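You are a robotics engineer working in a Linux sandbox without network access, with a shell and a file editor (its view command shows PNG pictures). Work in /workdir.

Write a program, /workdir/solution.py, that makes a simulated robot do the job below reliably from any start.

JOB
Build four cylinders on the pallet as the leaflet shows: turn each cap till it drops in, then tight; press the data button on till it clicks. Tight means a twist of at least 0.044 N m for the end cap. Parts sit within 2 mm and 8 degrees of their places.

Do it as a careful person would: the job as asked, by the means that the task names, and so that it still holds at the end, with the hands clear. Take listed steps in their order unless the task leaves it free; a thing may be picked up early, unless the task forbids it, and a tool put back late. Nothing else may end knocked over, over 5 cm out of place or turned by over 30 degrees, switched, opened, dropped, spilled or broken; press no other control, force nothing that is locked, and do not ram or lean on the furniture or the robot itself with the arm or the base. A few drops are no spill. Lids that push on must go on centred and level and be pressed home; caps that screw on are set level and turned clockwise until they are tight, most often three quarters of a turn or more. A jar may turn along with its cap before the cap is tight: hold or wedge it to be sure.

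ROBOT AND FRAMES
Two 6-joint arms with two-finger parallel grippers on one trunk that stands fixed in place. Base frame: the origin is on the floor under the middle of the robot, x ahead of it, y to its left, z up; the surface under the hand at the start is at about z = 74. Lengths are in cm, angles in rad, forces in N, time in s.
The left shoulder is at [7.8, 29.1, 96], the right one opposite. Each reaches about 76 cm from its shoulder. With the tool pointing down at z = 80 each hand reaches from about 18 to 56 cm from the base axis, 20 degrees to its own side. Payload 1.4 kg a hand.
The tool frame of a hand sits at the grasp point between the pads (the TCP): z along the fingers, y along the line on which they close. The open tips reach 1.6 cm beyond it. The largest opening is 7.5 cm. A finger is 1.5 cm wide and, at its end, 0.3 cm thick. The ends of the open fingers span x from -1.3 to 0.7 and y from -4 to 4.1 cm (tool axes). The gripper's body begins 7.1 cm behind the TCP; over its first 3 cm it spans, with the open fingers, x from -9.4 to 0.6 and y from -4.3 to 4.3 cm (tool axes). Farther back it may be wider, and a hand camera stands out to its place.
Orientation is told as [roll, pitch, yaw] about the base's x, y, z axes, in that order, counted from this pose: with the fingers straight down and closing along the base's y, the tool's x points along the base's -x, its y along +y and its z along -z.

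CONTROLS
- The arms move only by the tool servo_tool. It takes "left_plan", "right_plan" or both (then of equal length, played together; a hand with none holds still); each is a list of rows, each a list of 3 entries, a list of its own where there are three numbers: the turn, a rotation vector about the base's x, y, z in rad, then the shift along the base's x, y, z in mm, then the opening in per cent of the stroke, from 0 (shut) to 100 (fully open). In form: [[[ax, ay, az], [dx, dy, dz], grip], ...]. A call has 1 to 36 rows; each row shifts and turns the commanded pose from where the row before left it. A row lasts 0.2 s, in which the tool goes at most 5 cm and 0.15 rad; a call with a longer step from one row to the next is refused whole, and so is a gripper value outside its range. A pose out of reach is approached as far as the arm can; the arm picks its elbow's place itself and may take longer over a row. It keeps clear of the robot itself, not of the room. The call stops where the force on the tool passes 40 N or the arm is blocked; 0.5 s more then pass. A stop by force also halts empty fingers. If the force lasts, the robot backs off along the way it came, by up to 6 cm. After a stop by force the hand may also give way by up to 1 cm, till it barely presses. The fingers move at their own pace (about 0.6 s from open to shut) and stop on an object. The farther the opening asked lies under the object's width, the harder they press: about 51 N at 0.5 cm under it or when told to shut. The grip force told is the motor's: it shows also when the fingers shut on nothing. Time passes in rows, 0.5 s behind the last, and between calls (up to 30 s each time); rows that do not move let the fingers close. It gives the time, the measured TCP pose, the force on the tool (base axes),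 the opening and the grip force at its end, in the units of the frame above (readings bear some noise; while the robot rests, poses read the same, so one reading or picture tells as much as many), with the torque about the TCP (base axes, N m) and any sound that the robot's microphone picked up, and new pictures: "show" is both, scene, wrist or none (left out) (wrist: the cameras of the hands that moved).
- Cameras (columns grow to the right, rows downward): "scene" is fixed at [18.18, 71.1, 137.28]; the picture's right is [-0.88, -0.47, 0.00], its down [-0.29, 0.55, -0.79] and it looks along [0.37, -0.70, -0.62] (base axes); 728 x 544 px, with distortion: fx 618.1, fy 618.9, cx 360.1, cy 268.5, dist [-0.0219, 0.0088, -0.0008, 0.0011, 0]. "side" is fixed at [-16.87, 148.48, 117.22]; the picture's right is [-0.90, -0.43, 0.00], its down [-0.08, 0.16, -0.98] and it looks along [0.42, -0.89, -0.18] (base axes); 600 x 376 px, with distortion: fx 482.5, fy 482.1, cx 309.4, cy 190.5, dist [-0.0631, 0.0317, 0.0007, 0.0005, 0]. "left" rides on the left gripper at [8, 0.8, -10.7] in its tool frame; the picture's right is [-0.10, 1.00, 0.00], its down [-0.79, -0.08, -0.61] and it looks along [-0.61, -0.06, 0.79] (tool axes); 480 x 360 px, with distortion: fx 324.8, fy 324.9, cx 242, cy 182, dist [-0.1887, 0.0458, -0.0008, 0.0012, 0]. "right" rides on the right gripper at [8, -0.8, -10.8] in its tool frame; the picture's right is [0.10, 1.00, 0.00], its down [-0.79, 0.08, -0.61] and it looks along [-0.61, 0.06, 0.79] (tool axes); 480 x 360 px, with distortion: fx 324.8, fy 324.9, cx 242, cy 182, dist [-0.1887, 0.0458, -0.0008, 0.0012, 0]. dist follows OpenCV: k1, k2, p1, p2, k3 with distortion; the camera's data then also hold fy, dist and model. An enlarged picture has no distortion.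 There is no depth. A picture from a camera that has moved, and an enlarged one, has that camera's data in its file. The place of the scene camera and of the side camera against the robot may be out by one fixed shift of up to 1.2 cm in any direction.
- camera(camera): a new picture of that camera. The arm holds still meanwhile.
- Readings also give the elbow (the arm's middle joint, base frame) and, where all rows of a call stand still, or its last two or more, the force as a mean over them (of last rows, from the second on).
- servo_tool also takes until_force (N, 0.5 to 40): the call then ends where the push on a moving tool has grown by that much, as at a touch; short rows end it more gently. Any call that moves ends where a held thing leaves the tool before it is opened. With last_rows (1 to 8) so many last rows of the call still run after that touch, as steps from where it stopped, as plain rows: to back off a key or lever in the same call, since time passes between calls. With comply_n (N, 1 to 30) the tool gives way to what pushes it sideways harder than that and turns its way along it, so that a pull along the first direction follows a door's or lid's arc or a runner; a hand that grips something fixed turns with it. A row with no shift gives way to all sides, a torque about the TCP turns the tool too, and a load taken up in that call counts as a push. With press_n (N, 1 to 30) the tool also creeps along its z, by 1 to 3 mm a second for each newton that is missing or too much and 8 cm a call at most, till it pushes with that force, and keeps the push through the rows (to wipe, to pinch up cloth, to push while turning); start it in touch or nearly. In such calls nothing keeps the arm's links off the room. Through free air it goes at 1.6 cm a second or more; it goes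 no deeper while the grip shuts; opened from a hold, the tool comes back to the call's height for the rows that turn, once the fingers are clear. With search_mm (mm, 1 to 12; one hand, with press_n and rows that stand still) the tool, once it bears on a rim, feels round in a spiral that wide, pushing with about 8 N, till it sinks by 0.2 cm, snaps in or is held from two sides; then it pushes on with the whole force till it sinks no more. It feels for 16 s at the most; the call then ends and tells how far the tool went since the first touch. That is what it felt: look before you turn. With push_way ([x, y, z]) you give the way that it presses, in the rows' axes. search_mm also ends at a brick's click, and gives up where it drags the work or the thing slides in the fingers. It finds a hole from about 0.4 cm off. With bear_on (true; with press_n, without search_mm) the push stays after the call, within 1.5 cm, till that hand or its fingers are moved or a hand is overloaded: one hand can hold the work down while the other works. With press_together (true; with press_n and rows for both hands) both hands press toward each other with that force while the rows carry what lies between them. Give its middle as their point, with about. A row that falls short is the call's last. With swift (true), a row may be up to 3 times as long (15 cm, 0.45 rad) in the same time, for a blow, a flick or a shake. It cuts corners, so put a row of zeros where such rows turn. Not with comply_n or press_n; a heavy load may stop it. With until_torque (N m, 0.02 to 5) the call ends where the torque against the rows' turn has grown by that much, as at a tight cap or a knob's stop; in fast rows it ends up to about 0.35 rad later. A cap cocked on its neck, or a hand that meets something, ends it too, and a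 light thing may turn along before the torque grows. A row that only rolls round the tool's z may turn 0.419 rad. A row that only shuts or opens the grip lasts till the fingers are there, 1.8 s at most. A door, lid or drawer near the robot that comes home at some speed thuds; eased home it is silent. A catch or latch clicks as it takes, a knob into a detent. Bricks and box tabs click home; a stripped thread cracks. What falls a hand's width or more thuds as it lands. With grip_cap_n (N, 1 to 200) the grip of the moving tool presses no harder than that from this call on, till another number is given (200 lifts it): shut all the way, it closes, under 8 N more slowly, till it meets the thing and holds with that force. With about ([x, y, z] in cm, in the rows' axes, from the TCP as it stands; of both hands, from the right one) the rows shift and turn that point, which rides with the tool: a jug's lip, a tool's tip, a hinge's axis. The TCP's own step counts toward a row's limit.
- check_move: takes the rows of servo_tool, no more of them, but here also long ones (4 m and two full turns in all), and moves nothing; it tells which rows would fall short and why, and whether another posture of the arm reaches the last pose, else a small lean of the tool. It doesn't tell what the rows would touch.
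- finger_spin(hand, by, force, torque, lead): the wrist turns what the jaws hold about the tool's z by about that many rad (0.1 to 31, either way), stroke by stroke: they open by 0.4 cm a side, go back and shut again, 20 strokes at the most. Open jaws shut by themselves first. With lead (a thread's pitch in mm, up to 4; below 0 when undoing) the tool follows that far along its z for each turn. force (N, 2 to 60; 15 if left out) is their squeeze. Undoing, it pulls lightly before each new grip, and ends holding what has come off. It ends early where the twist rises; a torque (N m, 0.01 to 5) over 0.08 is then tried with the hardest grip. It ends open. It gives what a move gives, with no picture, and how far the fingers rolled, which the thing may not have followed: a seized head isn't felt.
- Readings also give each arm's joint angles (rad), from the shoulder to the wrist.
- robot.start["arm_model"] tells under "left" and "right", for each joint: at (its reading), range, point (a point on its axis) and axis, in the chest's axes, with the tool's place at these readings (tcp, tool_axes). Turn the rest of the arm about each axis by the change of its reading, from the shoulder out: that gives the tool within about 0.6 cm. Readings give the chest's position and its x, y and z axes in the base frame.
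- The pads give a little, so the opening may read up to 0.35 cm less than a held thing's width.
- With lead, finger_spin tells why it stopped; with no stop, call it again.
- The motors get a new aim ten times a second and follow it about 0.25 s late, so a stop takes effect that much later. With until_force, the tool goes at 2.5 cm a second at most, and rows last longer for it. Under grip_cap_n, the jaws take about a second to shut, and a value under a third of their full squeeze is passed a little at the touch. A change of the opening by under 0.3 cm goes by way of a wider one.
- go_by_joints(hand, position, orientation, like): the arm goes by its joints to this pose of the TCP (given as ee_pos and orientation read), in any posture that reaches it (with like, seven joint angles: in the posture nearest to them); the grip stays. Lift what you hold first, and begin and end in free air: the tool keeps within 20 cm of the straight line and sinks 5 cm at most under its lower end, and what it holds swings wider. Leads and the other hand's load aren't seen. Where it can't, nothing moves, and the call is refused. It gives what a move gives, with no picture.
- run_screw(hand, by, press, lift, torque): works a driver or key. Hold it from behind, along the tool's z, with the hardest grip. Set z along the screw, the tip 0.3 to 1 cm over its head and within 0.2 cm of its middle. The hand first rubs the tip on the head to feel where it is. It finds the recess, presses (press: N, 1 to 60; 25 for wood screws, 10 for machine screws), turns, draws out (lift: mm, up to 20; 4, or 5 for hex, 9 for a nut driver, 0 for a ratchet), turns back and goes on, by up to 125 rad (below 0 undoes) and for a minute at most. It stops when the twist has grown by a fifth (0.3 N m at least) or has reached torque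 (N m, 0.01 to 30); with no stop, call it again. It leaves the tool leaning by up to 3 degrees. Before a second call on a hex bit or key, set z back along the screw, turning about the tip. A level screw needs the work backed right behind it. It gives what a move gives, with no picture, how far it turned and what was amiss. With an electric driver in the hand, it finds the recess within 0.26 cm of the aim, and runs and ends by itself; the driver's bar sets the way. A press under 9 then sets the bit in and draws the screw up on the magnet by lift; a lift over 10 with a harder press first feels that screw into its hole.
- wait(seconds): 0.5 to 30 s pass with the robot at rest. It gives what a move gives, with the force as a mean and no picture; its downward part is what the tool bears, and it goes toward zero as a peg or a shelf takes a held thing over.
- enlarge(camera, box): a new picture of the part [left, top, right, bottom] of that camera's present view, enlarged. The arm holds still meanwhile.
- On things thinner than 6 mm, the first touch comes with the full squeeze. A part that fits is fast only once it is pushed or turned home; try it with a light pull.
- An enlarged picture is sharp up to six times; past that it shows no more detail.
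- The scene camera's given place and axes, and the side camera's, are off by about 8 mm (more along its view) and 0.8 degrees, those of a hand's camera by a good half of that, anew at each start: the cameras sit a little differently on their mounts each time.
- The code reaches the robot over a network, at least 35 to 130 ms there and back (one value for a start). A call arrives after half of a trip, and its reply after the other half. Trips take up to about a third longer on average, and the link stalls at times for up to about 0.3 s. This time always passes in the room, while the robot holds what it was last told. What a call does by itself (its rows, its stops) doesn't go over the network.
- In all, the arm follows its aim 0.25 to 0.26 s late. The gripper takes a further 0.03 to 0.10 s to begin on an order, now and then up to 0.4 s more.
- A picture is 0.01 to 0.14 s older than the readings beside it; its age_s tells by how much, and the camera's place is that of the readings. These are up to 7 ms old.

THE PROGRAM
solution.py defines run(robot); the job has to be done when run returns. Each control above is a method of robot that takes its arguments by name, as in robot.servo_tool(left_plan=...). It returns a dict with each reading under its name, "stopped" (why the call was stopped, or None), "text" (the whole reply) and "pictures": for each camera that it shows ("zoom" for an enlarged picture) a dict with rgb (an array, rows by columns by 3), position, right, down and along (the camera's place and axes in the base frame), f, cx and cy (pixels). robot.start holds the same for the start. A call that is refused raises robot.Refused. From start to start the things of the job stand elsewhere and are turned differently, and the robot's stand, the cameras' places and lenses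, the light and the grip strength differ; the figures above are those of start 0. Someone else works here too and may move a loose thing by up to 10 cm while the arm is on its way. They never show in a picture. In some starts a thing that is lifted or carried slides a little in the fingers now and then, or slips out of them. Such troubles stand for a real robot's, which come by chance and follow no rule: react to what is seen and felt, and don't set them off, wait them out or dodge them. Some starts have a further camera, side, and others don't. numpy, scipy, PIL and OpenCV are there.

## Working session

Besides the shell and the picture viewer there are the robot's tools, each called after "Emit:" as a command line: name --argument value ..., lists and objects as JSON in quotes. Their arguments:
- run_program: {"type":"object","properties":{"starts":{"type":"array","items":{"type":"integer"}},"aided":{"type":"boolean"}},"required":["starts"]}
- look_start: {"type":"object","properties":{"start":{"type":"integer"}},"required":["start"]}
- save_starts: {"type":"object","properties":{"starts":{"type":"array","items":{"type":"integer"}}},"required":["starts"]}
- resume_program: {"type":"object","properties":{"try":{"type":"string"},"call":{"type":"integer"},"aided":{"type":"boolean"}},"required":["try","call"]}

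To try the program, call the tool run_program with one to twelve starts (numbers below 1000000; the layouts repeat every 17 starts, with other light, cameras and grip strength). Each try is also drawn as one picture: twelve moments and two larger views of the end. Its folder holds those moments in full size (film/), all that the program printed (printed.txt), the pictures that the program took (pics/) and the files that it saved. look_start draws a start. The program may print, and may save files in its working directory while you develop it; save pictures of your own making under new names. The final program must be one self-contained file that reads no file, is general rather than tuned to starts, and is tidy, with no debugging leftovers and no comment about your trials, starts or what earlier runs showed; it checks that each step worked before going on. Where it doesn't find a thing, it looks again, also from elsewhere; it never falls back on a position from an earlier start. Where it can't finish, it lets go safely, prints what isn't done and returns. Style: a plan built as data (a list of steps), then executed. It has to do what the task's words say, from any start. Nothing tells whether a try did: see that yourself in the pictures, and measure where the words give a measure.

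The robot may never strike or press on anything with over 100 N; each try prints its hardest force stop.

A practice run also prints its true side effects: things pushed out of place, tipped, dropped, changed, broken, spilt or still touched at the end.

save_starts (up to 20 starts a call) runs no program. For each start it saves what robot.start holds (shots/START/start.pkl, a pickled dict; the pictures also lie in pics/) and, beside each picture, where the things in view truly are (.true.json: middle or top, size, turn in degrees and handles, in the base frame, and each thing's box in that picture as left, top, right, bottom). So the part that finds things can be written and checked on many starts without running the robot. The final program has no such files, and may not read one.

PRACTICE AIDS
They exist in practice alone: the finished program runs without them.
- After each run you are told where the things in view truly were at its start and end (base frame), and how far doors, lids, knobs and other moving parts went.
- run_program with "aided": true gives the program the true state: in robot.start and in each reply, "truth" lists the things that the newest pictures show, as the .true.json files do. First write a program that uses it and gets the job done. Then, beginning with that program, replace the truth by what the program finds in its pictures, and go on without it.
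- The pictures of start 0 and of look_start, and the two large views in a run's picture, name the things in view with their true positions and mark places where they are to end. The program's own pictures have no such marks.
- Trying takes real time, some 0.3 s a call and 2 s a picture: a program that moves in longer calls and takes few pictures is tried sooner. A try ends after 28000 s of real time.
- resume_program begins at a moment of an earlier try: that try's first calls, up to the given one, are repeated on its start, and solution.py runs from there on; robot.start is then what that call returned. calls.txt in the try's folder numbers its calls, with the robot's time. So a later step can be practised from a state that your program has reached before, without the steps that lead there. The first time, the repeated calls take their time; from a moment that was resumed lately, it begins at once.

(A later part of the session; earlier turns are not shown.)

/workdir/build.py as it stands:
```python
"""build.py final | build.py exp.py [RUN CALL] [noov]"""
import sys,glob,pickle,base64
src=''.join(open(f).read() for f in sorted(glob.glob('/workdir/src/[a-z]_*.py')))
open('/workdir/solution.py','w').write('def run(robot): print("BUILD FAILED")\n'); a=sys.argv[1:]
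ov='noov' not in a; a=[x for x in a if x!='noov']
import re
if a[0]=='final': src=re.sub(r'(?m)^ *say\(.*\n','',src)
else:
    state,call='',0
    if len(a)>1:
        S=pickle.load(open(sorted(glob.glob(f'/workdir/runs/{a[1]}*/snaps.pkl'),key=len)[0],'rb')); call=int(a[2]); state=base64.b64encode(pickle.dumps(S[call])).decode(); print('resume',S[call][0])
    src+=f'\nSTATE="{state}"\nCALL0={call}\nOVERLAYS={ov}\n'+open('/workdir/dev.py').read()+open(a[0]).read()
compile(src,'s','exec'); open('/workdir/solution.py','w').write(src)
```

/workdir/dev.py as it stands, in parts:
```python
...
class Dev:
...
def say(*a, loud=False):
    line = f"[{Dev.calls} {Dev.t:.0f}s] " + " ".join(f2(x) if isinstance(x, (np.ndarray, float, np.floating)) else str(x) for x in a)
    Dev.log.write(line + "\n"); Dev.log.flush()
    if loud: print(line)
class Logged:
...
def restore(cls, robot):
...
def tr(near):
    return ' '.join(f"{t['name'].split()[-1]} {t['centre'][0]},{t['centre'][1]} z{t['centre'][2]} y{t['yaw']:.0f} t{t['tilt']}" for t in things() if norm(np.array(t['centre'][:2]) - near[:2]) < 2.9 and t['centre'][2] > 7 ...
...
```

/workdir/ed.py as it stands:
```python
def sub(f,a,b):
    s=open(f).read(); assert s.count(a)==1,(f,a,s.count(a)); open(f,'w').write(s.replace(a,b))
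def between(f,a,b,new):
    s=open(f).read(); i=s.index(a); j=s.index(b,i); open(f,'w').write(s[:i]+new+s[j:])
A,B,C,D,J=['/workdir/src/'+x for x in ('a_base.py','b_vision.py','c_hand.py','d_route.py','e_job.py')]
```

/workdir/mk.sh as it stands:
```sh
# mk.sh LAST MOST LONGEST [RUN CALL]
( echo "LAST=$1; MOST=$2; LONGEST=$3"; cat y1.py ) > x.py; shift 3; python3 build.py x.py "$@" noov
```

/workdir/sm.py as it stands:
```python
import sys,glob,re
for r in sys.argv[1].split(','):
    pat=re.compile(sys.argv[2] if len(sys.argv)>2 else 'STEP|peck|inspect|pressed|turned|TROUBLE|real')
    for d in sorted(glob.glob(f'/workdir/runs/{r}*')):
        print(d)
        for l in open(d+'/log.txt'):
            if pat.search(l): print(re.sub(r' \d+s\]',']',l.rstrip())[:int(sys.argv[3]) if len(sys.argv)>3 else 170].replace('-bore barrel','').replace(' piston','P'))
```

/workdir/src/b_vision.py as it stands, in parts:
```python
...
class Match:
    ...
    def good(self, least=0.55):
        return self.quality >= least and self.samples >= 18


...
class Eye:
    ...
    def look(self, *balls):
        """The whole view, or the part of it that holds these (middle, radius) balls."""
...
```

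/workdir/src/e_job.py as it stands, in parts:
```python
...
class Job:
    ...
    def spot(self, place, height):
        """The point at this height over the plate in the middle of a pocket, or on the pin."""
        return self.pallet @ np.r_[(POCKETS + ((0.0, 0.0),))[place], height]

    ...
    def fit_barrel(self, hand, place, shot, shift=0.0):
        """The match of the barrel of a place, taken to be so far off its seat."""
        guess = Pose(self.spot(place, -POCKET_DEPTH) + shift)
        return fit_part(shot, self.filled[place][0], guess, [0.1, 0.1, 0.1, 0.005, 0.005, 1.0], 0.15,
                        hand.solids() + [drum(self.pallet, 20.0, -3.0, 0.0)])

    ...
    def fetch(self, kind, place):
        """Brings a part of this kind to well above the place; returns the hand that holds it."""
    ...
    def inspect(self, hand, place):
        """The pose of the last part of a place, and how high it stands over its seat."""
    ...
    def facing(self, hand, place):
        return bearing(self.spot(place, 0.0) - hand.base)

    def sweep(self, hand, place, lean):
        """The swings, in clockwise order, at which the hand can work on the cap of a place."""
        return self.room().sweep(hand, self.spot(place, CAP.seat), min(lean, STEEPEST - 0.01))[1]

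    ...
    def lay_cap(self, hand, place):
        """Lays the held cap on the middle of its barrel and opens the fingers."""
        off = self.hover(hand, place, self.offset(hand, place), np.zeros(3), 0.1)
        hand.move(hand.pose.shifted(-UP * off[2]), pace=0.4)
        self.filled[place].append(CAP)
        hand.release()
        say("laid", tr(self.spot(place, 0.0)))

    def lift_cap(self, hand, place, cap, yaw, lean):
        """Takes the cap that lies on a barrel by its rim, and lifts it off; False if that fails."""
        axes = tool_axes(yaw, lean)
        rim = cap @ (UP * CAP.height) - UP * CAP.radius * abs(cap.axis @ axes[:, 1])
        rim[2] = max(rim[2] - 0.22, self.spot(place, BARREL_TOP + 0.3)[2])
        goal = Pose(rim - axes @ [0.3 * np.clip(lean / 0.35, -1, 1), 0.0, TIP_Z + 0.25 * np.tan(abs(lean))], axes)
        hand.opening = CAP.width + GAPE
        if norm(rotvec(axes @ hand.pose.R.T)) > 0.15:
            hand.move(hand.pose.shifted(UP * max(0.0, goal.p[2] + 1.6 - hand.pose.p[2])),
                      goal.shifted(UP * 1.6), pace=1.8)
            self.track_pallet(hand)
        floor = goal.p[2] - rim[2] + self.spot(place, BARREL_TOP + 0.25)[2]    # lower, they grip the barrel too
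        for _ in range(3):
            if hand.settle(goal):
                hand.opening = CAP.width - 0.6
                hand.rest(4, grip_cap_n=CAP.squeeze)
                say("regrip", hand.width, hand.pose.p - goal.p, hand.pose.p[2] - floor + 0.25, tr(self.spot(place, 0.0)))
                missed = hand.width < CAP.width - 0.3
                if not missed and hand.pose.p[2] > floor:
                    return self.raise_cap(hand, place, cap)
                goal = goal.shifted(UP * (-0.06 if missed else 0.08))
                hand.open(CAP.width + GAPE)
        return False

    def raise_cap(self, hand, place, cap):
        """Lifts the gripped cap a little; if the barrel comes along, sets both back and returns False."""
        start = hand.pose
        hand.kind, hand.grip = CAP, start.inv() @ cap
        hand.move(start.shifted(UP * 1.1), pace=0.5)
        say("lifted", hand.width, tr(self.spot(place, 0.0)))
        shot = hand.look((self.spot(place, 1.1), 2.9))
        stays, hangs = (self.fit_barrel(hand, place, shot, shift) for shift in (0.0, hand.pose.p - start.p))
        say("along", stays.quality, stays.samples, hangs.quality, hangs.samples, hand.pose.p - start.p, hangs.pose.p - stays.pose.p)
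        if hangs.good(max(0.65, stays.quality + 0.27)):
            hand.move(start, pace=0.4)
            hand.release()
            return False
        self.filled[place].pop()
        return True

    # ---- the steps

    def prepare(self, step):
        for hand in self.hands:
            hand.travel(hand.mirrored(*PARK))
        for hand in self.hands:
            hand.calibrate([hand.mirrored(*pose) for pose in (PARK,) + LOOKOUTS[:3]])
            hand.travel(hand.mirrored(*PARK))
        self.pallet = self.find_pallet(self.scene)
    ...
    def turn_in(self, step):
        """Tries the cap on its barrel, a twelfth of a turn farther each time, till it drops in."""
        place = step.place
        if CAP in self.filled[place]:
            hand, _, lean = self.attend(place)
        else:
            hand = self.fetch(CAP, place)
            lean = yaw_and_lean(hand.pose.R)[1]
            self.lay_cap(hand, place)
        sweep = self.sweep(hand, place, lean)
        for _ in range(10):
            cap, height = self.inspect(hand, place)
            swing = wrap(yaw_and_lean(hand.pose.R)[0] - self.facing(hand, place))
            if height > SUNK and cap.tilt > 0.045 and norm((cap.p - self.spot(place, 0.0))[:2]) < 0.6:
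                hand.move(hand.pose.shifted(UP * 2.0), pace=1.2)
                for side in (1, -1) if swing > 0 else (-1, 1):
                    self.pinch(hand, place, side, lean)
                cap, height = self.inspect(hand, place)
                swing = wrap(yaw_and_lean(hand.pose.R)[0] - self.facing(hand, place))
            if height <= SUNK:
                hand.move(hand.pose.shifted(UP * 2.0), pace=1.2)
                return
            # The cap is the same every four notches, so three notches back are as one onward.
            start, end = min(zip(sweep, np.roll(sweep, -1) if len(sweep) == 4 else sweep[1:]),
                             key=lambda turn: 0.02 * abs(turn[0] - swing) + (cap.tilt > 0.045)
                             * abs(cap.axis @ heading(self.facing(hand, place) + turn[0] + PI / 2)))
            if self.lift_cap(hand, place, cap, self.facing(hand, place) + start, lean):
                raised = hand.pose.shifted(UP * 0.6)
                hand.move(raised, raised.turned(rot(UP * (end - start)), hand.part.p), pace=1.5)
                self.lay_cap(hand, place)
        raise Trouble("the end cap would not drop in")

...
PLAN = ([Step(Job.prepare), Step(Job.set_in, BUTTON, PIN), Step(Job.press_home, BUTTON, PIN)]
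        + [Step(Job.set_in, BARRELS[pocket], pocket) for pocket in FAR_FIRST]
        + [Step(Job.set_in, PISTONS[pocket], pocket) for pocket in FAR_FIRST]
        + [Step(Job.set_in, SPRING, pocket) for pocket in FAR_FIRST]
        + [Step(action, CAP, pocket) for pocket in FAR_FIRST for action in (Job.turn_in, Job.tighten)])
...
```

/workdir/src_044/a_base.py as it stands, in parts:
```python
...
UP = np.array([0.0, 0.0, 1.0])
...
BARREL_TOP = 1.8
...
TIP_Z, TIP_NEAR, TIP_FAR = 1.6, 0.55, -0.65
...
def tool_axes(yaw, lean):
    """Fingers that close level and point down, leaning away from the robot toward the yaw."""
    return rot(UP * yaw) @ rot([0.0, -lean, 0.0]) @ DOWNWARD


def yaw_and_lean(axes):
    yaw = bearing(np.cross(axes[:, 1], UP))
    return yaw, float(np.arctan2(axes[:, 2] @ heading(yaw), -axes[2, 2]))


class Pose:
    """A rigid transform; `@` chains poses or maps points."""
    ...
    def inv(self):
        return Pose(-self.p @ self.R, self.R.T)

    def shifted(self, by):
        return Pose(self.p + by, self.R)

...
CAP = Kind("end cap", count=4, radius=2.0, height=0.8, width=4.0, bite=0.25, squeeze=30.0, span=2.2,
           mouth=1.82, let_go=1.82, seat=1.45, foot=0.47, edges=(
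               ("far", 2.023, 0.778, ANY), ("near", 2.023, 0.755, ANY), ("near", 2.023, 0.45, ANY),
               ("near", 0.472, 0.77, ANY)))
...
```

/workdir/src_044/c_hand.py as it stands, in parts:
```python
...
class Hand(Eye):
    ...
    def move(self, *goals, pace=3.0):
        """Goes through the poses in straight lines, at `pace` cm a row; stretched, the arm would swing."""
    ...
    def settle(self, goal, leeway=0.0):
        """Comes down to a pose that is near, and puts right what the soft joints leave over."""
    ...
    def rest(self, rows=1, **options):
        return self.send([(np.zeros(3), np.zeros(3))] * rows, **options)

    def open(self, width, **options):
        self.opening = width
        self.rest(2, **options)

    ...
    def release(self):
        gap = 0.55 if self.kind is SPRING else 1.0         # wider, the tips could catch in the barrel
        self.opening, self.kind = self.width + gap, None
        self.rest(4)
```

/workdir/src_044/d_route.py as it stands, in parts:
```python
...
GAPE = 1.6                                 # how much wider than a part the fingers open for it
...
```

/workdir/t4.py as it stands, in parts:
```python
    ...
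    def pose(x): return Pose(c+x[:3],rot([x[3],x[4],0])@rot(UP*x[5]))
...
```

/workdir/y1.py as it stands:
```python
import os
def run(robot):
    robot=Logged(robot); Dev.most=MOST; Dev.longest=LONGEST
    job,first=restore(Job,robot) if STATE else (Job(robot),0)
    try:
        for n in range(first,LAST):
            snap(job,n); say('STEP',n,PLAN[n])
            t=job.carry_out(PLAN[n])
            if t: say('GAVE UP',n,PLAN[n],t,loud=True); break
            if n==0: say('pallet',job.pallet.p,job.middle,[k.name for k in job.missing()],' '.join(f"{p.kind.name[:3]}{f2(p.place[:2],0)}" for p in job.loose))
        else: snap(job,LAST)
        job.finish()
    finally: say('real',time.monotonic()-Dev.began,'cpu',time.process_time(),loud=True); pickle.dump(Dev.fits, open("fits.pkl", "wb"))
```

Emit:
resume_program --try "044_start62" --call 894 --aided true

```text
start 62: the program ran to its end; ended at 1022 s after 86 calls; force stops 0; side effects: none; picture: runs/045_start62/film.png
truly, at the start (base frame, cm): workpiece pallet middle [46.2, 12.3, 76.4], turned 167.0 degrees; wide-bore barrel middle [47.4, 28.9, 75.2], turned 33.0 degrees; large piston middle [41.3, 30.1, 75.1], turned -80.0 degrees; coil spring middle [34.2, 19.6, 74.8], turned 91.0 degrees; narrow-bore barrel middle [41.4, 36.4, 75.2], turned -11.0 degrees; small piston middle [33.8, 7.6, 75.1], turned 125.0 degrees; coil spring middle [25.9, -4.1, 74.8], turned -161.0 degrees; wide-bore barrel middle [34.2, 2.6, 75.2], turned -102.0 degrees; large piston middle [32.7, 24.9, 75.1], turned -27.0 degrees; coil spring middle [24.9, -16.4, 74.8], turned -96.0 degrees; narrow-bore barrel middle [56.2, 26.6, 75.2], turned 155.0 degrees; small piston middle [55.2, 32.3, 75.1],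 turned 49.0 degrees; coil spring middle [28.4, 3.0, 74.8], turned 48.0 degrees; end cap middle [28.8, -9.7, 74.4], turned 147.0 degrees; end cap middle [36.1, -11.4, 74.4], turned -54.0 degrees; end cap middle [41.0, -20.1, 74.4], turned -22.0 degrees
truly, at the end (base frame, cm): workpiece pallet middle [46.2, 12.3, 76.4], turned 167.0 degrees; wide-bore barrel middle [50.8, 16.9, 78.7], turned 14.0 degrees; large piston middle [50.8, 16.9, 78.8], turned -100.0 degrees; coil spring middle [44.2, 18.3, 79.0], turned 81.0 degrees; narrow-bore barrel middle [44.3, 18.4, 78.7], turned -40.0 degrees; small piston middle [44.3, 18.4, 78.8], turned 137.0 degrees; coil spring middle [50.9, 16.8, 79.0], turned -126.0 degrees; wide-bore barrel middle [41.8, 7.6, 78.7], turned -77.0 degrees; large piston middle [41.8, 7.6, 78.8], turned -50.0 degrees; coil spring middle [48.3, 6.1, 79.0], turned -63.0 degrees; narrow-bore barrel middle [48.3, 6.1, 78.7], turned 123.0 degrees; small piston middle [48.3, 6.1, 78.8], turned 11.0 degrees; coil spring middle [41.8, 7.4, 79.0], turned 69.0 degrees; end cap middle [44.3, 18.4, 80.0], turned -176.0 degrees; end cap middle [50.8, 16.9, 80.0], turned -114.0 degrees; end cap middle [48.3, 6.1, 80.0], turned 19.0 degrees
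[980 1022s] real 592.81 cpu 13.86
```

```bash
cd /workdir && python3 sm.py 045 'STEP|TROUBLE|inspect|laid|turned|along|regrip|lifted|pinched' 200 | cut -c1-190
```

```text
/workdir/runs/045_start62
[895] STEP 19 end cap at pocket 4
[922] laid barrel 44.3,18.4 z78.7 y-32 t0 cap 44.3,18.3 z80.3 y-124 t5
[924] inspect end cap [-0.04,-0.13,0.31] [2.73,4.11] 1.0 82 True barrel 44.3,18.4 z78.7 y-32 t0 cap 44.3,18.3 z80.3 y-124 t5
[930] pinched 3.96 barrel 44.3,18.4 z78.8 y-33 t0 cap 44.2,18.4 z80.3 y-124 t5
[932] unpinched barrel 44.3,18.4 z78.7 y-33 t0 cap 44.2,18.4 z80.3 y-124 t5
[938] pinched 3.93 barrel 44.2,18.4 z78.8 y-33 t0 cap 44.2,18.4 z80.3 y-124 t4
[940] unpinched barrel 44.2,18.4 z78.7 y-33 t0 cap 44.2,18.4 z80.0 y-124 t0
[942] inspect end cap [0.01,-0.08,-0.05] [-0.02,0.14] 0.98 80 True barrel 44.2,18.4 z78.7 y-33 t0 cap 44.2,18.4 z80.0 y-124 t0
[943] STEP 20 end cap at pocket 4
[947] inspect end cap [-0.05,-0.03,0.05] [0.34,-0.12] 0.98 82 True barrel 44.2,18.4 z78.7 y-33 t0 cap 44.2,18.4 z80.0 y-124 t0
[950] inspect end cap [-0.09,-0.0,0.09] [0.67,0.22] 0.99 75 True barrel 44.2,18.4 z78.7 y-33 t0 cap 44.2,18.4 z80.0 y-124 t0
[952] turned 16.25 [-0.1,0.04,0.04] [0.5, 0.4, 14.7] [0.02, 0.01, 0.0] barrel 44.2,18.4 z78.7 y-33 t0 cap 44.2,18.4 z80.0 y-141 t0 None
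[953] turned 34.34 [-0.08,-0.03,0.01] [-5.1, 1.8, 15.9] [0.01, -0.13, 0.09] barrel 44.2,18.4 z78.7 y-34 t0 cap 44.2,18.4 z80.0 y-159 t0 None
[954] turned 50.82 [0.07,-0.1,0.02] [1.0, 0.3, 15.5] [0.03, 0.0, 0.08] barrel 44.2,18.4 z78.7 y-36 t0 cap 44.3,18.4 z80.0 y-172 t0 None
[955] turned 68.68 [0.28,-0.25,0.0] [-1.1, -0.2, 14.8] [-0.02, -0.08, 0.09] barrel 44.3,18.4 z78.7 y-38 t0 cap 44.3,18.4 z80.0 y-175 t0 None
[958] inspect end cap [0.05,-0.08,-0.1] [0.15,0.32] 0.99 79 True barrel 44.2,18.4 z78.7 y-39 t0 cap 44.2,18.4 z80.0 y-175 t0
[961] inspect end cap [-0.04,-0.04,0.04] [0.45,0.08] 0.97 78 True barrel 44.2,18.4 z78.7 y-39 t0 cap 44.2,18.4 z80.0 y-175 t0
[963] turned 1.32 [-0.16,-0.28,0.38] [1.3, 0.6, -0.9] [-0.07, -0.07, -0.07] barrel 44.3,18.4 z78.7 y-39 t0 cap 44.3,18.4 z80.0 y-176 t0 stopped in row 2 (left hand): the torque grew by the a
[966] inspect end cap [0.05,0.01,-0.06] [-0.08,-0.19] 1.0 78 True barrel 44.3,18.4 z78.7 y-39 t0 cap 44.3,18.4 z80.0 y-176 t0
[969] inspect end cap [-0.02,-0.04,0.06] [0.58,0.12] 1.0 80 True barrel 44.3,18.4 z78.7 y-39 t0 cap 44.3,18.4 z80.0 y-176 t0
[971] turned 1.97 [0.02,0.18,0.39] [0.4, -0.4, -0.2] [-0.01, -0.02, -0.02] barrel 44.3,18.4 z78.7 y-40 t0 cap 44.3,18.4 z80.0 y-176 t0 stopped in row 3 (left hand): the torque grew by the am
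[974] inspect end cap [-0.0,-0.03,0.02] [0.41,0.13] 0.98 80 True barrel 44.3,18.4 z78.7 y-40 t0 cap 44.3,18.4 z80.0 y-176 t0
```

```bash
cd /workdir && cat > x.py <<'E'
def run(robot):
    robot=Logged(robot); Dev.most=300; Dev.longest=700
    job,first=restore(Job,robot)
    place=PLAN[first].place
    hand=job.fetch(CAP,place); lean=yaw_and_lean(hand.pose.R)[1]; job.lay_cap(hand,place)
    yaw=yaw_and_lean(hand.pose.R)[0]
    for low in (0.55,0.0,0.7,0.0,0.5,0.0):
        cap,height=job.inspect(hand,place)
        if low:
            axes=tool_axes(yaw,lean); rim=cap@(UP*CAP.height); rim[2]=job.spot(place,BARREL_TOP+0.5-low)[2]
            goal=Pose(rim-axes@[0.3*np.clip(lean/0.35,-1,1),0.0,TIP_Z+0.25*np.tan(abs(lean))],axes)
            hand.opening=CAP.width+GAPE; hand.settle(goal); hand.opening=CAP.width-0.6; hand.rest(4,grip_cap_n=30.0)
            r=job.raise_cap(hand,place,cap)
        else: r=job.lift_cap(hand,place,cap,yaw,lean)
        say('RESULT',low,r,tr(job.spot(place,0.0)))
        if r:
            hand.move(hand.pose.shifted(UP*0.6)); job.lay_cap(hand,place)
    job.inspect(hand,place)
    pickle.dump(Dev.fits, open("fits.pkl", "wb"))
E
python3 build.py x.py 044_start62 894 noov
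```

```text
resume 19
```

Emit:
resume_program --try "044_start62" --call 894 --aided true

```text
start 62: the program ran to its end; ended at 1034 s after 138 calls; force stops 0; side effects: none; picture: runs/046_start62/film.png
truly, at the start (base frame, cm): workpiece pallet middle [46.2, 12.3, 76.4], turned 167.0 degrees; wide-bore barrel middle [47.4, 28.9, 75.2], turned 33.0 degrees; large piston middle [41.3, 30.1, 75.1], turned -80.0 degrees; coil spring middle [34.2, 19.6, 74.8], turned 91.0 degrees; narrow-bore barrel middle [41.4, 36.4, 75.2], turned -11.0 degrees; small piston middle [33.8, 7.6, 75.1], turned 125.0 degrees; coil spring middle [25.9, -4.1, 74.8], turned -161.0 degrees; wide-bore barrel middle [34.2, 2.6, 75.2], turned -102.0 degrees; large piston middle [32.7, 24.9, 75.1], turned -27.0 degrees; coil spring middle [24.9, -16.4, 74.8], turned -96.0 degrees; narrow-bore barrel middle [56.2, 26.6, 75.2], turned 155.0 degrees; small piston middle [55.2, 32.3, 75.1], turned 49.0 degrees; coil spring middle [28.4, 3.0, 74.8], turned 48.0 degrees; end cap middle [28.8, -9.7, 74.4], turned 147.0 degrees; end cap middle [36.1, -11.4, 74.4], turned -54.0 degrees; end cap middle [41.0, -20.1, 74.4], turned -22.0 degrees
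truly, at the end (base frame, cm): workpiece pallet middle [46.2, 12.3, 76.4], turned 167.0 degrees; wide-bore barrel middle [50.8, 16.9, 78.7], turned 14.0 degrees; coil spring middle [44.2, 18.5, 79.0], turned 93.0 degrees; narrow-bore barrel middle [44.2, 18.5, 78.7], turned -32.0 degrees; small piston middle [44.2, 18.5, 78.8], turned 146.0 degrees; wide-bore barrel middle [41.8, 7.6, 78.7], turned -77.0 degrees; narrow-bore barrel middle [48.3, 6.1, 78.7], turned 123.0 degrees; small piston middle [48.3, 6.1, 78.8], turned 11.0 degrees; coil spring middle [41.8, 7.4, 79.0], turned 69.0 degrees; end cap middle [44.2, 18.5, 80.0], turned -123.0 degrees; end cap middle [50.8, 16.9, 80.0], turned -114.0 degrees; end cap middle [48.3, 6.1, 80.0], turned 19.0 degrees; end cap middle [52.6, -2.2, 74.4], turned -164.0 degrees; data button middle [46.2, 12.3, 78.9], turned 154.0 degrees; solenoid coil middle [42.4, 43.5, 75.4], turned -91.0 degrees; solenoid coil middle [50.4, 43.6, 75.4], turned -83.0 degrees
```

```bash
cd /workdir && python3 sm.py 046 'RESULT|TROUBLE|inspect|laid|along|regrip|lifted|pinched' 200 | cut -c1-190
```

```text
/workdir/runs/046_start62
[919] laid barrel 44.3,18.4 z78.7 y-32 t0 cap 44.1,18.5 z80.4 y-126 t7
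[921] inspect end cap [-0.18,0.03,0.4] [6.4,1.85] 0.99 82 True barrel 44.3,18.4 z78.7 y-32 t0 cap 44.1,18.5 z80.4 y-126 t7
[927] lifted 3.89 barrel 44.2,18.5 z79.1 y-32 t1 cap 44.1,18.4 z80.8 y-126 t3
[928] along 0.4 47 0.68 41 [-0.02,0.07,0.37] [0.08,0.02,0.37]
[930] RESULT 0.55 False barrel 44.2,18.4 z78.7 y-32 t0 cap 44.1,18.4 z80.3 y-126 t5
[932] inspect end cap [-0.1,-0.03,0.27] [3.53,3.81] 0.96 82 True barrel 44.2,18.4 z78.7 y-32 t0 cap 44.1,18.4 z80.3 y-126 t5
[934] regrip 3.86 [0.07,-0.08,0.05] 0.49 barrel 44.2,18.4 z78.7 y-32 t0 cap 44.2,18.3 z80.3 y-125 t5
[935] lifted 3.86 barrel 44.2,18.5 z78.7 y-31 t0 cap 44.0,18.4 z81.1 y-125 t5
[936] along 0.82 50 0.67 60 [-0.16,0.12,0.76] [-0.01,-0.01,0.71]
[936] RESULT 0.0 True barrel 44.2,18.5 z78.7 y-31 t0 cap 44.0,18.4 z81.1 y-125 t5
[953] laid barrel 44.2,18.5 z78.7 y-31 t0 cap 44.2,18.5 z80.3 y-124 t5
[955] inspect end cap [-0.03,0.05,0.32] [1.67,-5.01] 0.99 82 True barrel 44.2,18.5 z78.7 y-31 t0 cap 44.2,18.5 z80.3 y-124 t5
[958] lifted 3.89 barrel 44.2,18.4 z79.0 y-31 t0 cap 44.2,18.4 z80.3 y-125 t0
[959] along 0.74 38 0.92 40 [-0.01,0.09,0.28] [-0.12,-0.03,0.31]
[959] RESULT 0.7 True barrel 44.2,18.4 z79.0 y-31 t0 cap 44.2,18.4 z80.3 y-125 t0
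[967] laid barrel 44.3,18.5 z78.7 y-31 t0 cap 44.3,18.5 z80.0 y-124 t0
[969] inspect end cap [0.05,0.05,-0.01] [0.12,0.07] 0.94 82 True barrel 44.3,18.5 z78.7 y-31 t0 cap 44.3,18.5 z80.0 y-124 t0
[974] regrip 3.89 [-0.01,-0.03,-0.12] 0.18 barrel 44.3,18.5 z78.8 y-31 t0 cap 44.3,18.5 z80.1 y-124 t0
[980] regrip 3.86 [0.07,0.06,-0.12] 0.26 barrel 44.3,18.5 z78.7 y-31 t0 cap 44.3,18.5 z80.1 y-124 t0
[981] lifted 3.86 barrel 44.2,18.5 z78.7 y-32 t0 cap 44.1,18.5 z80.5 y-124 t1
[982] along 0.8 35 0.7 37 [-0.19,0.03,0.51] [-0.19,-0.09,0.3]
[982] RESULT 0.0 True barrel 44.2,18.5 z78.7 y-32 t0 cap 44.1,18.5 z80.5 y-124 t1
[996] laid barrel 44.2,18.5 z78.7 y-32 t0 cap 44.2,18.5 z80.3 y-124 t5
[998] inspect end cap [-0.07,0.11,0.28] [2.16,-4.18] 0.95 82 True barrel 44.2,18.5 z78.7 y-32 t0 cap 44.2,18.5 z80.3 y-124 t5
[1004] lifted 3.89 barrel 44.2,18.5 z79.1 y-32 t1 cap 44.2,18.6 z80.7 y-123 t4
[1005] along 0.46 39 0.97 31 [-0.03,0.04,0.41] [0.08,0.07,0.47]
[1007] RESULT 0.5 False barrel 44.2,18.5 z78.7 y-32 t0 cap 44.2,18.6 z80.3 y-123 t4
[1009] inspect end cap [-0.1,0.17,0.34] [1.36,-4.21] 0.98 82 True barrel 44.2,18.5 z78.7 y-32 t0 cap 44.2,18.6 z80.3 y-123 t4
[1011] regrip 3.86 [0.01,-0.09,0.09] 0.51 barrel 44.2,18.5 z78.7 y-32 t0 cap 44.3,18.5 z80.4 y-122 t2
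[1012] lifted 3.86 barrel 44.2,18.5 z78.7 y-32 t0 cap 44.2,18.5 z81.1 y-122 t3
[1013] along 0.79 48 0.6 63 [-0.07,0.09,0.73] [-0.07,-0.01,0.67]
[1013] RESULT 0.0 True barrel 44.2,18.5 z78.7 y-32 t0 cap 44.2,18.5 z81.1 y-122 t3
[1030] laid barrel 44.2,18.5 z78.7 y-32 t0 cap 44.2,18.5 z80.0 y-123 t0
[1032] inspect end cap [0.02,0.04,-0.01] [0.18,-0.04] 0.96 82 True barrel 44.2,18.5 z78.7 y-32 t0 cap 44.2,18.5 z80.0 y-123 t0
```

```bash
cd /workdir && cat > e13.py <<'E'
exec(open('ed.py').read())
between(J,'    def raise_cap','    # ---- the steps','''    def raise_cap(self, hand, place, cap, wary):
        """Lifts the gripped cap a little; if wary and the barrel comes along, sets both back (False)."""
        start = hand.pose
        hand.kind, hand.grip = CAP, start.inv() @ cap
        hand.move(start.shifted(UP * 1.1), pace=0.5)
        say("lifted", hand.width, tr(self.spot(place, 0.0)))
        if wary:
            shot = hand.look((self.spot(place, 1.1), 2.9))
            stays, hangs = (self.fit_barrel(hand, place, shot, shift) for shift in (0.0, hand.pose.p - start.p))
            say("along", stays.quality, stays.samples, hangs.quality, hangs.samples, hand.pose.p - start.p, hangs.pose.p - stays.pose.p)
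            if hangs.good(max(0.65, stays.quality + 0.15)):
                hand.move(start, pace=0.4)
                hand.release()
                return False
        self.filled[place].pop()
        return True

''')
sub(J,'def lift_cap(self, hand, place, cap, yaw, lean):','def lift_cap(self, hand, place, cap, yaw, lean, wary):')
sub(J,'return self.raise_cap(hand, place, cap)','return self.raise_cap(hand, place, cap, wary)')
sub(J,'''        sweep = self.sweep(hand, place, lean)
        for _ in range(10):''','''        sweep, lifted = self.sweep(hand, place, lean), True
        for _ in range(12):''')
sub(J,'''            if self.lift_cap(hand, place, cap, self.facing(hand, place) + start, lean):
''','''            lifted = self.lift_cap(hand, place, cap, self.facing(hand, place) + start, lean, wary=lifted)
            if lifted:
''')
E
python3 e13.py && sh mk.sh 23 2600 4500
```

```text
(no output)
```

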